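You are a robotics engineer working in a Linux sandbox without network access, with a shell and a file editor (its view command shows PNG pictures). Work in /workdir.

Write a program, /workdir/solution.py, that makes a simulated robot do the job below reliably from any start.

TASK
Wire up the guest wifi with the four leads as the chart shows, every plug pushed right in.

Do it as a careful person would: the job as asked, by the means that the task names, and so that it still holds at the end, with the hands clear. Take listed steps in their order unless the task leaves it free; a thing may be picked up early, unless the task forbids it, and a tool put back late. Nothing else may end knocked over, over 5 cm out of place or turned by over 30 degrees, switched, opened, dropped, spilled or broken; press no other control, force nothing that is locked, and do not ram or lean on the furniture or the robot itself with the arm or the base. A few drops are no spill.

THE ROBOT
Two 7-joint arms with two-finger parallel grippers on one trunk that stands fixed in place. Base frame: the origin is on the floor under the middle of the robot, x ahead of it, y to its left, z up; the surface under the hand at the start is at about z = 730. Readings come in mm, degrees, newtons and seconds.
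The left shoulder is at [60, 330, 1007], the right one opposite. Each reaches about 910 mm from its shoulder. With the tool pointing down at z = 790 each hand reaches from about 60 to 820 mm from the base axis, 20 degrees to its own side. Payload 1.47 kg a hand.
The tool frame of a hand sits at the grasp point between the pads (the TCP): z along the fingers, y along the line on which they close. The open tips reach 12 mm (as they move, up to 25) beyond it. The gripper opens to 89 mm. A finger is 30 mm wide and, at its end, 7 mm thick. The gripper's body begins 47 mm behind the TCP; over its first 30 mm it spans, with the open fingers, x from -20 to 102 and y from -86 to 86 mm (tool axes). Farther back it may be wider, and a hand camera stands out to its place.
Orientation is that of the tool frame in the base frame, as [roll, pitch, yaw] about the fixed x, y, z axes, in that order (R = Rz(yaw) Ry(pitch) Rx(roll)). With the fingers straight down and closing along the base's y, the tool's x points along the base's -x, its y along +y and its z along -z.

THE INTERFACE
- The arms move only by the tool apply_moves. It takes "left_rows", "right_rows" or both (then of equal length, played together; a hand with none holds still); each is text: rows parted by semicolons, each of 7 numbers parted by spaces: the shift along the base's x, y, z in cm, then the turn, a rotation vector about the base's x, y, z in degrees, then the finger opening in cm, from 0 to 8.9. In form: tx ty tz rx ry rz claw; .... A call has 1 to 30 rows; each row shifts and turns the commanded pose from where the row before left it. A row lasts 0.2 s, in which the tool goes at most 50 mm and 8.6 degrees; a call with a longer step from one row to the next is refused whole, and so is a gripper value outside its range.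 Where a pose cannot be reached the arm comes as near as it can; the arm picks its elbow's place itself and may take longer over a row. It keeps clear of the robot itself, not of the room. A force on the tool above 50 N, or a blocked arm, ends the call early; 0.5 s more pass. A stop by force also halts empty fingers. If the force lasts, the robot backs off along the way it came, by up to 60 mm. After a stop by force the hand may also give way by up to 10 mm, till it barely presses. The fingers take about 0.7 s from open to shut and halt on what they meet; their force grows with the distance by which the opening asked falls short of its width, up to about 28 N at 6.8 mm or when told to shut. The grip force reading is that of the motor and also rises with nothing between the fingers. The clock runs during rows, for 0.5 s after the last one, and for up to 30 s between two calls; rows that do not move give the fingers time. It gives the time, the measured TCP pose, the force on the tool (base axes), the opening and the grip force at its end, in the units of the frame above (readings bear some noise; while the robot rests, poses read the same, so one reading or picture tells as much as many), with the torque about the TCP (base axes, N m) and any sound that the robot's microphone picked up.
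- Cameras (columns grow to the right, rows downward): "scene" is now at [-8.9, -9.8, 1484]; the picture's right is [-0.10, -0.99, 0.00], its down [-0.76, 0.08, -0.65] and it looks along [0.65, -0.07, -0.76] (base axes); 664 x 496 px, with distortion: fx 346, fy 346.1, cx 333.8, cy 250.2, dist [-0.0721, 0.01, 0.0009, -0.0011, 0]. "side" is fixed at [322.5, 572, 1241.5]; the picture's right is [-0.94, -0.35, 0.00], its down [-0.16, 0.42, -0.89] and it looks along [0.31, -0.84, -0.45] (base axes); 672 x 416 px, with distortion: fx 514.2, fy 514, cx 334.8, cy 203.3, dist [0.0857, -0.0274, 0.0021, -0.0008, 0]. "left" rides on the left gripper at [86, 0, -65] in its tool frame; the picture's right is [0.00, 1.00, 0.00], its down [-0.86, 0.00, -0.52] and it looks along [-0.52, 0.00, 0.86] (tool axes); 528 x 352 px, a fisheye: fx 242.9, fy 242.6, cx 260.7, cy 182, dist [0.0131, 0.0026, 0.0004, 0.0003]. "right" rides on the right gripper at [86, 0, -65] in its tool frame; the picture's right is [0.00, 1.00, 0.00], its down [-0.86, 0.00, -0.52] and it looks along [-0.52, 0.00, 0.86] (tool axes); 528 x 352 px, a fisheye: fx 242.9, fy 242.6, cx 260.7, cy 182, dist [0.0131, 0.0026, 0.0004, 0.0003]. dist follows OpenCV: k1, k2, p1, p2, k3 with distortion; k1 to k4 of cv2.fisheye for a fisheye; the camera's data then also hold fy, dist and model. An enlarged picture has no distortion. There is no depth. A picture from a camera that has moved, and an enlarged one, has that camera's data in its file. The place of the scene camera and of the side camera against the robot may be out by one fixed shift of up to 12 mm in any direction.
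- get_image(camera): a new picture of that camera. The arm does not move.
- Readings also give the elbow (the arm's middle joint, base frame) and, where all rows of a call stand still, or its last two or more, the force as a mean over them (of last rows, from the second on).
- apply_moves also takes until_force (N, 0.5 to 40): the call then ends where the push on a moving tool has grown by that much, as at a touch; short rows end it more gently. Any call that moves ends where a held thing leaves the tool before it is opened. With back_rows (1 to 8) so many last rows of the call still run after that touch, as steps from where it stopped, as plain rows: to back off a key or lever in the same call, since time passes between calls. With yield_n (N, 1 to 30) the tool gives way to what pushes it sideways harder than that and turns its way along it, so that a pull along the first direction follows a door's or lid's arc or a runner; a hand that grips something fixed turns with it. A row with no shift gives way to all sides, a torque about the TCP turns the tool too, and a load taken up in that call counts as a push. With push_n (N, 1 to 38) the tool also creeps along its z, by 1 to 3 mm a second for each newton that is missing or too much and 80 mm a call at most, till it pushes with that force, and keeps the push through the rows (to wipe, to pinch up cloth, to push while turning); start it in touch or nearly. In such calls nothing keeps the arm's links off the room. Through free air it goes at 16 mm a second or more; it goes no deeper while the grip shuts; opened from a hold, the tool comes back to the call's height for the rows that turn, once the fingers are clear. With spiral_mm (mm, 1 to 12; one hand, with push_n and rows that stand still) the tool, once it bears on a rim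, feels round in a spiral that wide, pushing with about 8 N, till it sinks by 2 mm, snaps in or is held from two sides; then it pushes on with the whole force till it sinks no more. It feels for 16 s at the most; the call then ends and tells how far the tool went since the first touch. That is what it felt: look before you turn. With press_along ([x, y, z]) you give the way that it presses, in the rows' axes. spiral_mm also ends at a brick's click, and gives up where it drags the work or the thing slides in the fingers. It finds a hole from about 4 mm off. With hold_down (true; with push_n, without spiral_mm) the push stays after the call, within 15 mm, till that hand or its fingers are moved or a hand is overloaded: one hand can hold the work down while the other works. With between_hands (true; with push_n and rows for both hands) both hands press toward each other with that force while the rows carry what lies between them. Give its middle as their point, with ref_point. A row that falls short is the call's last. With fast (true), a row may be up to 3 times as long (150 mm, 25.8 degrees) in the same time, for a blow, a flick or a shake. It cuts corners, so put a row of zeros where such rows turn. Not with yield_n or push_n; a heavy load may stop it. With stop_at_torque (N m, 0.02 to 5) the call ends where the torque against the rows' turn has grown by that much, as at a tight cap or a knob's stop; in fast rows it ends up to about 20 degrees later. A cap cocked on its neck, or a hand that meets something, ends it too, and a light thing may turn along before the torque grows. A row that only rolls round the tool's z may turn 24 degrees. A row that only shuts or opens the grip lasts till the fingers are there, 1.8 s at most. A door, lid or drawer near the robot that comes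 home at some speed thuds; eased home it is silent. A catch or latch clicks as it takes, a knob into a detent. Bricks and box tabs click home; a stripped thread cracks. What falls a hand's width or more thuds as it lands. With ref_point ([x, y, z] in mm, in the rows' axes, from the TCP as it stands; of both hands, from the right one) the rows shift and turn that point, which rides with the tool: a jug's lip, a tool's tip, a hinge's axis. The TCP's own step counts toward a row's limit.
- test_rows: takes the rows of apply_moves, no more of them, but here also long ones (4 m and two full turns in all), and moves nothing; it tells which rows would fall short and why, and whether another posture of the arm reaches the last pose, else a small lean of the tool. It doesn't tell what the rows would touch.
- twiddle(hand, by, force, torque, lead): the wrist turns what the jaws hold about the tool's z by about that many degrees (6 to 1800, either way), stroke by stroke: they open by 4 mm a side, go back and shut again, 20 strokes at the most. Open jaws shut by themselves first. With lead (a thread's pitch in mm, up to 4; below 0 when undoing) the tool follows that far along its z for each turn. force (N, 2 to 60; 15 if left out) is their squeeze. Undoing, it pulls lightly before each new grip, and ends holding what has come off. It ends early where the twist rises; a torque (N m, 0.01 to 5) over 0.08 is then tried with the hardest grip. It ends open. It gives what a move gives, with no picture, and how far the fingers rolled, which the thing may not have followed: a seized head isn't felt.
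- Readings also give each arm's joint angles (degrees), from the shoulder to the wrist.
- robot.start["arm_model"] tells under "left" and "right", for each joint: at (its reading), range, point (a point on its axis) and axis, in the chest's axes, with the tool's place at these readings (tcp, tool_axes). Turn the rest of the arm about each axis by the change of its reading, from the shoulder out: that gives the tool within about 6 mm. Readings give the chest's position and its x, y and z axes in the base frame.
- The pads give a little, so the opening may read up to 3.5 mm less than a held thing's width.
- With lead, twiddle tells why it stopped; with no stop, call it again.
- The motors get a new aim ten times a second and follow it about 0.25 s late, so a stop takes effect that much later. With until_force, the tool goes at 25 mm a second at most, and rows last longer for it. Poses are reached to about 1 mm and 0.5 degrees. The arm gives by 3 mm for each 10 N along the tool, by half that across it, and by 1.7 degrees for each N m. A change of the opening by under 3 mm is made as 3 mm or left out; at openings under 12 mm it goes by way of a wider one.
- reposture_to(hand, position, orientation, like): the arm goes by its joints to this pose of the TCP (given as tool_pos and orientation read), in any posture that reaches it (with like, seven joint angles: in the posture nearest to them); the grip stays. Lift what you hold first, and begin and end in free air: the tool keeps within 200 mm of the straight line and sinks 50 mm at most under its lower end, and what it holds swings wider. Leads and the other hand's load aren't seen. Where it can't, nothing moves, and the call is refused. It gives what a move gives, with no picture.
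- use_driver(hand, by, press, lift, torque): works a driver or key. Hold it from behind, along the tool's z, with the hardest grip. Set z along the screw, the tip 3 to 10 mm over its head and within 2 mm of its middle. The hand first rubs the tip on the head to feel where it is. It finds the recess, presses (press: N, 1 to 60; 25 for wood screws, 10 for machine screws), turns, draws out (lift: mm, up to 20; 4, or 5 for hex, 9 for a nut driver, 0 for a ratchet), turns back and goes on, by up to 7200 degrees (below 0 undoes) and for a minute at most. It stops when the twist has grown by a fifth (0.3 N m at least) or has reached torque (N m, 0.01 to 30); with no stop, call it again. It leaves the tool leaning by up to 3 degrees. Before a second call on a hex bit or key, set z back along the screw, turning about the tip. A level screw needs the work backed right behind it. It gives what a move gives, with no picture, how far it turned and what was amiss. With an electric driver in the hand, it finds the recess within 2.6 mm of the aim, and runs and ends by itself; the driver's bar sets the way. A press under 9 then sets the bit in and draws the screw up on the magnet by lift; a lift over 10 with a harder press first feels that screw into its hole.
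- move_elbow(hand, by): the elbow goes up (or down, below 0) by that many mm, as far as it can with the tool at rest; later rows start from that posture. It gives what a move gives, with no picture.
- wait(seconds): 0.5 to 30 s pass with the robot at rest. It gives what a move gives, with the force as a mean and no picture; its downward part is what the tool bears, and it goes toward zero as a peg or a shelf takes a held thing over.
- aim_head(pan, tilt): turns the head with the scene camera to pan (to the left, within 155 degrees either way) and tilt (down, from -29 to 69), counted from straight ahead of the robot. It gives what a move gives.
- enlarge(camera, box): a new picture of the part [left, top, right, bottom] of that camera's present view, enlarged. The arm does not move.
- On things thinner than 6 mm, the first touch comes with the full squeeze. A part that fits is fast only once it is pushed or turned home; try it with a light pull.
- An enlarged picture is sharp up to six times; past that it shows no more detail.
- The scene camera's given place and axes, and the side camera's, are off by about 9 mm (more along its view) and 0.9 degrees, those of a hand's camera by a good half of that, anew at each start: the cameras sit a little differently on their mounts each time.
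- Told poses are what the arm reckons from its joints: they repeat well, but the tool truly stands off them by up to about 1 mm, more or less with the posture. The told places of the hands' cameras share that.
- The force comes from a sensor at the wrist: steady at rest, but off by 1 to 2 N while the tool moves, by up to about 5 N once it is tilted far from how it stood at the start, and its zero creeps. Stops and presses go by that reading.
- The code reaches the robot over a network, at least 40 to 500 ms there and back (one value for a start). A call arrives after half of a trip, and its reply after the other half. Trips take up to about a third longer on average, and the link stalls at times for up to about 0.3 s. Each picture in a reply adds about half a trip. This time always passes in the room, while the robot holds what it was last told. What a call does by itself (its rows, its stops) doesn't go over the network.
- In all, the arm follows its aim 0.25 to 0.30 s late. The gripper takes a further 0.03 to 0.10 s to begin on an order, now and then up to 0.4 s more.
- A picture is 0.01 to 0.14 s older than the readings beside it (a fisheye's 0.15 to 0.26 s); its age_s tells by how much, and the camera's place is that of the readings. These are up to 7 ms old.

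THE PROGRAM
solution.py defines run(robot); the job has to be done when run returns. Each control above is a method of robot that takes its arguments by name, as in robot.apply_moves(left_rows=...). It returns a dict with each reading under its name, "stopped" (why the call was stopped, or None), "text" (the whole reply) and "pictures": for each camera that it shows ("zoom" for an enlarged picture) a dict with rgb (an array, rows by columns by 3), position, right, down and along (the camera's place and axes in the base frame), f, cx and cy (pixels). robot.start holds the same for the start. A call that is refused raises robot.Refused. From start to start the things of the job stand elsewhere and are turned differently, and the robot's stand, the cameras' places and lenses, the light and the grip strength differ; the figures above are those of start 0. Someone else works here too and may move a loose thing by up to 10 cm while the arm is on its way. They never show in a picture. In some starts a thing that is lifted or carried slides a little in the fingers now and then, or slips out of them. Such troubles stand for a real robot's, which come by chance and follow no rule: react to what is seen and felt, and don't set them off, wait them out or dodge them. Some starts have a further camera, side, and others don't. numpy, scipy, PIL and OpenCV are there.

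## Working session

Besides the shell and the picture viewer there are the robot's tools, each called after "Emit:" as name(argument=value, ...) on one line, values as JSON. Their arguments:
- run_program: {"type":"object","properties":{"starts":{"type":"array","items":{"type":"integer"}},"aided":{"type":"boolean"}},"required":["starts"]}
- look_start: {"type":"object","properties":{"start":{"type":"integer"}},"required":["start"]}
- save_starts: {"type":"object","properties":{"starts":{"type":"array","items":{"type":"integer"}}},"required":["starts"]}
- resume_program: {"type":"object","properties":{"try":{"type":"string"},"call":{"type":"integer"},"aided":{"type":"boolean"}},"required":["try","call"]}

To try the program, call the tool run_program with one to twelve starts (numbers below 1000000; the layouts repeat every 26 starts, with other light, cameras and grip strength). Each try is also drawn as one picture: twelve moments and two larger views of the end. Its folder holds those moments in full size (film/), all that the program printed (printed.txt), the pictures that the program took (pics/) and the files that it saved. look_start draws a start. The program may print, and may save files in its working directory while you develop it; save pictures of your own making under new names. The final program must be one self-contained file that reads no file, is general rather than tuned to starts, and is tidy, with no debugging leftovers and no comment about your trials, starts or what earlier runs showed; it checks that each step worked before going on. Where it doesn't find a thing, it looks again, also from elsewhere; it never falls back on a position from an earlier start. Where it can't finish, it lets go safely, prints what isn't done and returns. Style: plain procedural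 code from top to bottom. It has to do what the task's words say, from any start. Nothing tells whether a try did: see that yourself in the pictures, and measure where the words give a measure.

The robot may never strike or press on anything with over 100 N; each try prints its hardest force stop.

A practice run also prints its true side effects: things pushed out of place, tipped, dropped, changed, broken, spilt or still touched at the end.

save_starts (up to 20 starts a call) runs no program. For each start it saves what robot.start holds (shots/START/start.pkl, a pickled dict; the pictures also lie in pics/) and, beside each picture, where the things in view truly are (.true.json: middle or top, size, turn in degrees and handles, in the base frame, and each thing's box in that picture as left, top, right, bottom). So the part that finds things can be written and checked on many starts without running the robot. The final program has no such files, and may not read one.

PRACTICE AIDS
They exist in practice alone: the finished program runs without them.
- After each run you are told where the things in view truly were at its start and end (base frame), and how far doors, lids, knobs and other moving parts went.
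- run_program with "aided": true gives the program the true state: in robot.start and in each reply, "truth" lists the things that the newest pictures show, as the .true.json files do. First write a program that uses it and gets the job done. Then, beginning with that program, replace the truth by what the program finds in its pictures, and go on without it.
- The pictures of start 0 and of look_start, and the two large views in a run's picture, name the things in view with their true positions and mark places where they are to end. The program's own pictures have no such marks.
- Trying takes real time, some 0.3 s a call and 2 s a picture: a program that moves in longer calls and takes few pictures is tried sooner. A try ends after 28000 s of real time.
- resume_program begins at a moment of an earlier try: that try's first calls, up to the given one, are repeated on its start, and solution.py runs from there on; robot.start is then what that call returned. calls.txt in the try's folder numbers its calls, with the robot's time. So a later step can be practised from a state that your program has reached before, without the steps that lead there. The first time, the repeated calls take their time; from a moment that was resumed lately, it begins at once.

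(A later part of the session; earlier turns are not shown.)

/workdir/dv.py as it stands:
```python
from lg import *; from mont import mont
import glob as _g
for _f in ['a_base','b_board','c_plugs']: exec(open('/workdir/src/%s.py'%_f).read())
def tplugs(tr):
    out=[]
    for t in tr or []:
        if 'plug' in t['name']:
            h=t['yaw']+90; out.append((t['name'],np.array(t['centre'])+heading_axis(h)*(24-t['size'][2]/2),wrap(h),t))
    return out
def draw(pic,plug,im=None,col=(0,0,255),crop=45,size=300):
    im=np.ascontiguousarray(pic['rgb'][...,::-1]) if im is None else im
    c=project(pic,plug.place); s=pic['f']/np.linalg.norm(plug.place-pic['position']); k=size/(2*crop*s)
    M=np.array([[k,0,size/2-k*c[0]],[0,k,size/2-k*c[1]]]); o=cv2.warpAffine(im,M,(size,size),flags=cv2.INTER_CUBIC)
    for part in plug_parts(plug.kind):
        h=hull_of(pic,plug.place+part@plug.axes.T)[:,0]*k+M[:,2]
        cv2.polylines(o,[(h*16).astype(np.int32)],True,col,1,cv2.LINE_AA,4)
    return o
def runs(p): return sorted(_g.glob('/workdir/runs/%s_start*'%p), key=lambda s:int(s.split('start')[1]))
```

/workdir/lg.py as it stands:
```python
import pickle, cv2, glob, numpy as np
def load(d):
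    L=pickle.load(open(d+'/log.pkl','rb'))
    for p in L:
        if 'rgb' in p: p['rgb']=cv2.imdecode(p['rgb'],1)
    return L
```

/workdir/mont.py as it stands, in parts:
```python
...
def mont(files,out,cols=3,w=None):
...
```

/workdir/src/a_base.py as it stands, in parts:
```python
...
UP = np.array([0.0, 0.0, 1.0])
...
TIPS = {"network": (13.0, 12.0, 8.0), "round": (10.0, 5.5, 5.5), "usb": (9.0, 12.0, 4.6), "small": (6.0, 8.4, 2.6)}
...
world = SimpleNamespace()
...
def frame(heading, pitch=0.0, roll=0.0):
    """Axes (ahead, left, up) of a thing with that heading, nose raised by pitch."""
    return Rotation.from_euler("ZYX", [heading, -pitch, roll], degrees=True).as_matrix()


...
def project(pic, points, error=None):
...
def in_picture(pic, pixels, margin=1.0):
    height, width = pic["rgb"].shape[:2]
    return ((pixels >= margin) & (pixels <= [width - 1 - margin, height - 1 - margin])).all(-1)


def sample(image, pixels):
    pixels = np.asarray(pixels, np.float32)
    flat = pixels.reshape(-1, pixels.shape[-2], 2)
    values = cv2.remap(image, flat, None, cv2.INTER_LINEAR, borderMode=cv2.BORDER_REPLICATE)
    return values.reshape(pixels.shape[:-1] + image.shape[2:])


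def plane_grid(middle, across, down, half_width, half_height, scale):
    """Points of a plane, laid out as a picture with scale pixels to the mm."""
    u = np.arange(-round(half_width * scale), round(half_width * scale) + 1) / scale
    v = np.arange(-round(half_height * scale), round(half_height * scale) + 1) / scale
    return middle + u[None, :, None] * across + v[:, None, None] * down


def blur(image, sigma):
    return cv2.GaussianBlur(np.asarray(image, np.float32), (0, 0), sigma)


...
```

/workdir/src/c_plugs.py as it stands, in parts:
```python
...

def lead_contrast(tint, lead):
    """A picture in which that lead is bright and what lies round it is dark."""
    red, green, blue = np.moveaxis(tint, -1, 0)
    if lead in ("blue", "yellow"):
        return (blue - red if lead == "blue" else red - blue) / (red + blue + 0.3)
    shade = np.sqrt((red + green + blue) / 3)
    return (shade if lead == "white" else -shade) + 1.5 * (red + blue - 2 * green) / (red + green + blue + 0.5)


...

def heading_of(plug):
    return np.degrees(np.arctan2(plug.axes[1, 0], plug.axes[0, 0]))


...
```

View /workdir/v/a.png

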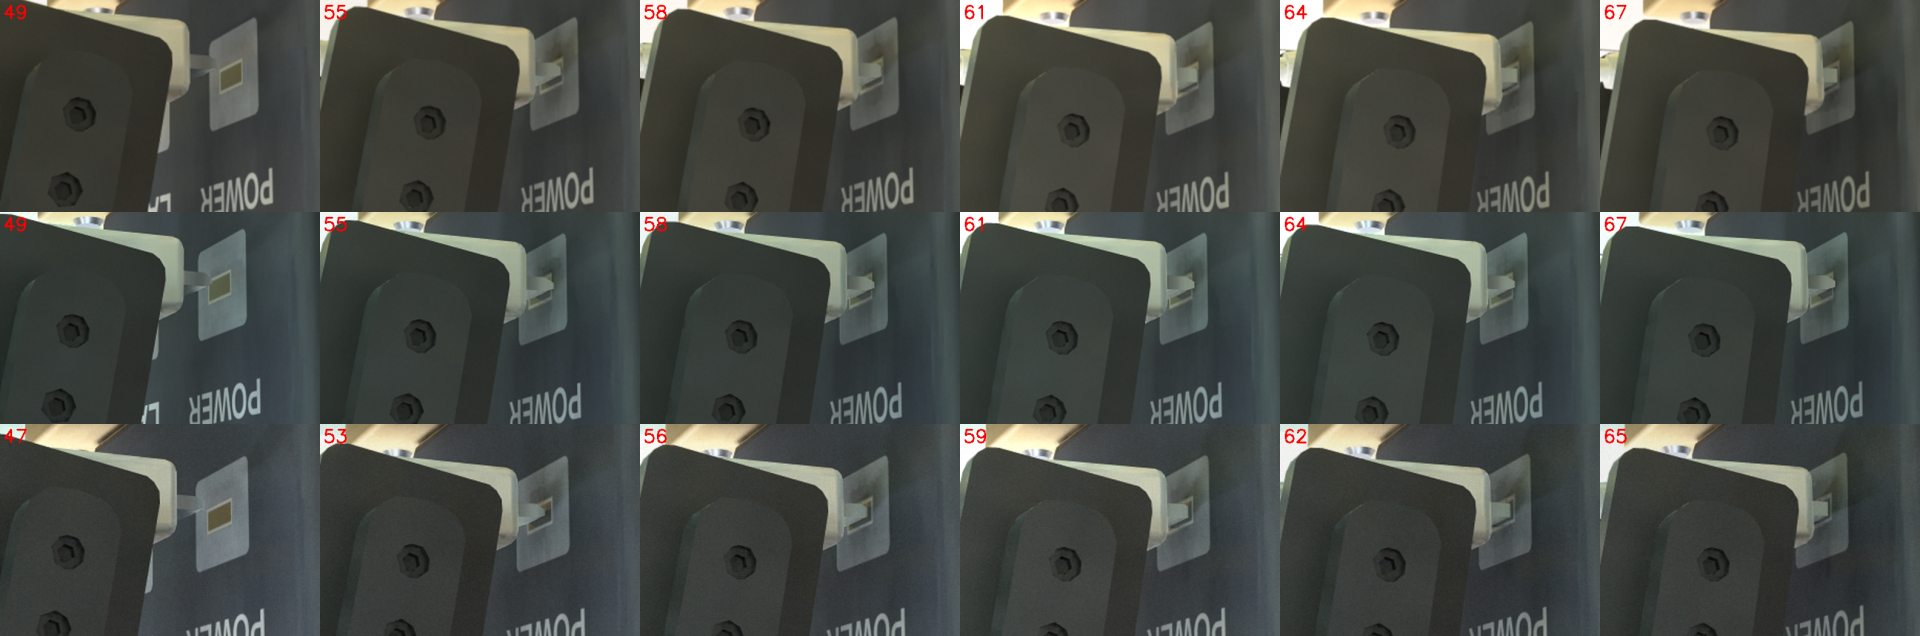

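```bash
cd /workdir && cat > /tmp/new_c.py <<'EOF'
def lead_contrast(pic, lead, sigma):
    """A picture in which that lead is bright and what lies round it is dark; with no lead, log colours."""
    if lead is None:
        return blur(np.log(pic["rgb"] + 12.0), sigma)
    red, green, blue = np.moveaxis(pic["rgb"] / pic["mat"], -1, 0)
    if lead in ("blue", "yellow"):
        return blur((blue - red if lead == "blue" else red - blue) / (red + blue + 0.3), sigma)
    shade = np.sqrt((red + green + blue) / 3)
    return blur((shade if lead == "white" else -shade) + 1.5 * (red + blue - 2 * green) / (red + green + blue + 0.5), sigma)


def drop(inside, beyond):
    """How strong an edge is between two samples of a contrast picture."""
    return inside - beyond if inside.ndim == 2 else np.linalg.norm(inside - beyond, axis=-1) / 2


def pixels_per_mm(pic, place):
    return pic["f"] / np.linalg.norm(place - pic["position"])


def rounded_box(middle, half, radius):
    ball = np.array([frame(h, p)[:, 0] for h in (0, 30, 60, 90) for p in (0, 30, 60)] + [UP])
    signs = np.array(np.meshgrid(*[[-1, 1]] * 3)).reshape(3, -1).T
    return (signs[:, None] * (np.array(half) - radius + radius * ball)).reshape(-1, 3) + middle


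def plug_parts(kind):
    """Point clouds of a plug's body, boot and tip, about the middle of its body."""
    angles = np.radians(np.arange(0, 360, 20))
    ring = np.column_stack([0 * angles, np.cos(angles), np.sin(angles)])
    section = ring if kind == "round" else np.array([[0, a, b] for a in (-1, 1) for b in (-1, 1)])
    length, *size = TIPS[kind]
    half = np.r_[0, size] / 2
    tip = [section * (half - less) + [14 + ahead, 0, 0] for ahead, less in ((0, 0), (length - 1.5, 0), (length, 0.9))]
    return rounded_box(0, [14, 8, 7], 2), np.r_[4.5 * ring - [14, 0, 0], 3 * ring - [24, 0, 0]], np.concatenate(tip)


def hull_of(pic, points):
    return cv2.convexHull(project(pic, points).astype(np.float32))


def outline(pic, plug, with_tip, covers):
    """Points, a mm apart, on the visible silhouette of a plug's parts, and their outward normals in the picture."""
    scale, parts = pixels_per_mm(pic, plug.place), plug_parts(plug.kind)
    hulls = [hull_of(pic, plug.place + part @ plug.axes.T) for part in parts]
    points, normals = [], []
    for number, cloud in enumerate(parts[:3 if with_tip else 2]):
        pixels = project(pic, plug.place + cloud @ plug.axes.T)
        order = cv2.convexHull(pixels.astype(np.float32), returnPoints=False).ravel()
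        order = np.r_[order, order[0]]
        steps = np.diff(pixels[order], axis=0)
        run = np.r_[0, np.cumsum(np.linalg.norm(steps, axis=1))]
        marks = np.arange(0, run[-1], scale)
        on_part = np.column_stack([np.interp(marks, run, column) for column in cloud[order].T])
        outward = steps[np.searchsorted(run, marks, "right") - 1] @ [[0, -1], [1, 0]]
        hiding = list(covers) + (hulls[:number] + hulls[number + 1:] if number < 2 else [])
        for point, normal, pixel in zip(on_part, outward, project(pic, plug.place + on_part @ plug.axes.T)):
            if point[0] > -23 and all(cv2.pointPolygonTest(hull, tuple(pixel), True) < -0.7 * scale for hull in hiding):
                points.append(point)
                normals.append(normal / np.linalg.norm(normal))
    return np.reshape(points, (-1, 3)), np.reshape(normals, (-1, 2))


def moved(plug, shift, turn):
    """A plug shifted and turned along its own axes."""
    axes = plug.axes @ Rotation.from_rotvec(turn, degrees=True).as_matrix()
    return SimpleNamespace(**dict(vars(plug), place=plug.place + plug.axes @ shift, axes=axes))


def search_plug(pic, plug, shifts, turns, held=False, covers=()):
    """Of these shifts and turns, the one that lays a plug's outline on the most edges."""
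    scale = pixels_per_mm(pic, plug.place)
    contrast = lead_contrast(pic, None if held else plug.lead, 0.4 * scale)
    trials = []
    for turn in turns:
        turned = moved(plug, np.zeros(3), turn)
        points, normals = outline(pic, turned, held, covers)
        pixels = project(pic, (plug.place + shifts @ plug.axes.T)[:, None] + points @ turned.axes.T)
        across = 0.8 * scale * normals
        scores = np.tanh(drop(sample(contrast, pixels - across), sample(contrast, pixels + across)) / 0.25).mean(1)
        trials.append((scores.max(), moved(plug, shifts[scores.argmax()], turn)))
    return max(trials, key=lambda trial: trial[0])[1]


def fit_plug(pic, plug, leeway, reaches, held=False, covers=()):
    """Fit a plug's outline to a picture. leeway: how far it may shift and turn along its own axes.

    Gives the fitted plug and the share of its outline that lies on edges.
    """
    scale = pixels_per_mm(pic, plug.place)
    contrast = lead_contrast(pic, None if held else plug.lead, max(0.8, 0.2 * scale))

    def misfit(x):
        trial = moved(plug, x[:3], x[3:])
        off = ((project(pic, trial.place + points @ trial.axes.T) - edges) * normals).sum(1) / scale
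        return np.r_[off * weights / 0.3, x / leeway]

    x, share = np.zeros(6), 0.0
    for reach in reaches:
        trial = moved(plug, x[:3], x[3:])
        points, normals = outline(pic, trial, held, covers)
        offsets = np.linspace(-reach, reach, 61)
        lines = project(pic, trial.place + points @ trial.axes.T)[:, None] + scale * offsets[:, None] * normals[:, None]
        across = 0.2 * scale * normals[:, None]
        drops = drop(sample(contrast, lines - across), sample(contrast, lines + across)) / 0.4
        best = np.arange(len(points)), (drops * (1 - 0.3 * (offsets / reach) ** 2)).argmax(1)
        edges = lines[best]
        weights = np.clip(drops[best] / 0.2, 0, 1) * in_picture(pic, edges, scale)
        result = least_squares(misfit, x, loss="cauchy", f_scale=max(1.0, reach / 1.5), x_scale=leeway)
        x, share = result.x, np.mean((weights > 0.3) & (np.abs(result.fun[:-6]) < 1.5 * weights))
    return moved(plug, x[:3], x[3:]), share


EOF
python3 - <<'EOF'
s=open('/workdir/src/c_plugs.py').read()
a=s.index('def lead_contrast'); b=s.index('def heading_of')
open('/workdir/src/c_plugs.py','w').write(s[:a]+open('/tmp/new_c.py').read()+s[b:])
EOF
cat > t4.py <<'EOF'
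from dv import *
import sys
ims=[]
for d in runs(sys.argv[1])[int(sys.argv[2]):int(sys.argv[3])]:
    L=load(d)
    for p in L:
        if 'look_in_hand' in p['tags']:
            world.mount=p['mount']; g=p['note']['grip']; t,R=p['tool'][p['camera']]; ax=R@g[1].T; pl=t-ax@g[0]
            dd=p['board'][0]-pl[0]
            if pl[2]>760 and dd<30: continue
            lead=p['note']['lead']; kind=p['note'].get('kind') or {'blue':'network','yellow':'network','black':'round'}.get(lead)
            best=None
            for kind in [kind] if kind else ['usb','small']:
                q=SimpleNamespace(lead=lead,kind=kind,place=pl,axes=ax)
                f=search_plug(p,q,plane_grid(np.zeros(3),np.array([1.,0,0]),np.array([0,1.,0]),8,2,2).reshape(-1,3),[[0,a,0] for a in(-12,-6,0,6,12)],True)
                f,sh=fit_plug(p,f,[2,1,2,1,5,1],[1.5,1,.7,.7],True)
                if best is None or sh>best[1]: best=f,sh
            f,sh=best
            e=(f.place-pl)@ax; r=Rotation.from_matrix(ax.T@f.axes).as_rotvec(degrees=True)
            print(d[-7:],p['n'],p['camera'][0],lead,f.kind,e.round(1),r.round(1),round(sh,2))
            ims.append(draw(p,f,crop=32,size=290))
mont(ims[:18],'v/a.png',6,290)
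EOF
python3 t4.py 012 0 2
```

```text
_start1 39 l blue network [-2.5 -0.5 -4.4] [-0.1  1.7 -0. ] 0.91
_start1 42 l blue network [-2.6 -0.1 -3.1] [0.4 0.8 0.4] 1.0
_start1 83 r white small [-0.1  1.1 -1.7] [0.3 1.5 1.6] 0.88
_start1 86 r white small [ 0.5  1.2 -0.3] [-0.1 -9.3 -1.4] 0.89
_start1 123 r white usb [-0.3  0.9 -1.9] [ 0.6 -1.   0.4] 0.92
_start1 126 r white usb [ 0.3  0.8 -1.5] [ 0.2 -9.8  0.5] 0.92
_start1 166 r white small [-0.5  1.3 -2.2] [0.2 1.8 0.1] 0.9
_start1 169 r white small [-0.2  1.5  0.1] [ -0.1 -10.   -1.3] 0.84
_start1 219 r white small [-0.3  1.2 -2.4] [-0.   1.7  0.1] 0.96
_start1 222 r white small [-0.3  1.4 -0.2] [-0.1 -9.4 -1.3] 0.83
_start3 54 r white usb [-0.3  0.3 -1.5] [0.6 0.3 0.5] 0.9
_start3 57 r white usb [ 0.   1.  -1.8] [ 0.3 -0.8  0.8] 0.97
_start3 96 l blue network [-1.6 -0.  -3.9] [-0.1  1.9  0.1] 0.91
_start3 99 l blue network [-1.1 -0.8 -2.7] [0.2 0.3 0.4] 0.91
_start3 137 r white small [ 0.1  0.9 -1.8] [-0.3  0.6  0.3] 0.97
_start3 140 r white small [-0.5  0.9 -0.8] [ -0.3 -13.7   0.9] 0.8
_start3 185 r white small [-0.9  0.8 -1.9] [0.6 4.4 0.6] 0.84
_start3 188 r white small [-1.   0.8 -1.6] [ 0.7 -0.2  0.5] 0.83
_start3 221 r white usb [ 1.1  0.7 -1.7] [-0.7 -0.6  0.7] 0.94
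_start3 224 r white usb [ 0.5  0.5 -1.6] [-0.8 -7.   0.6] 0.93
```

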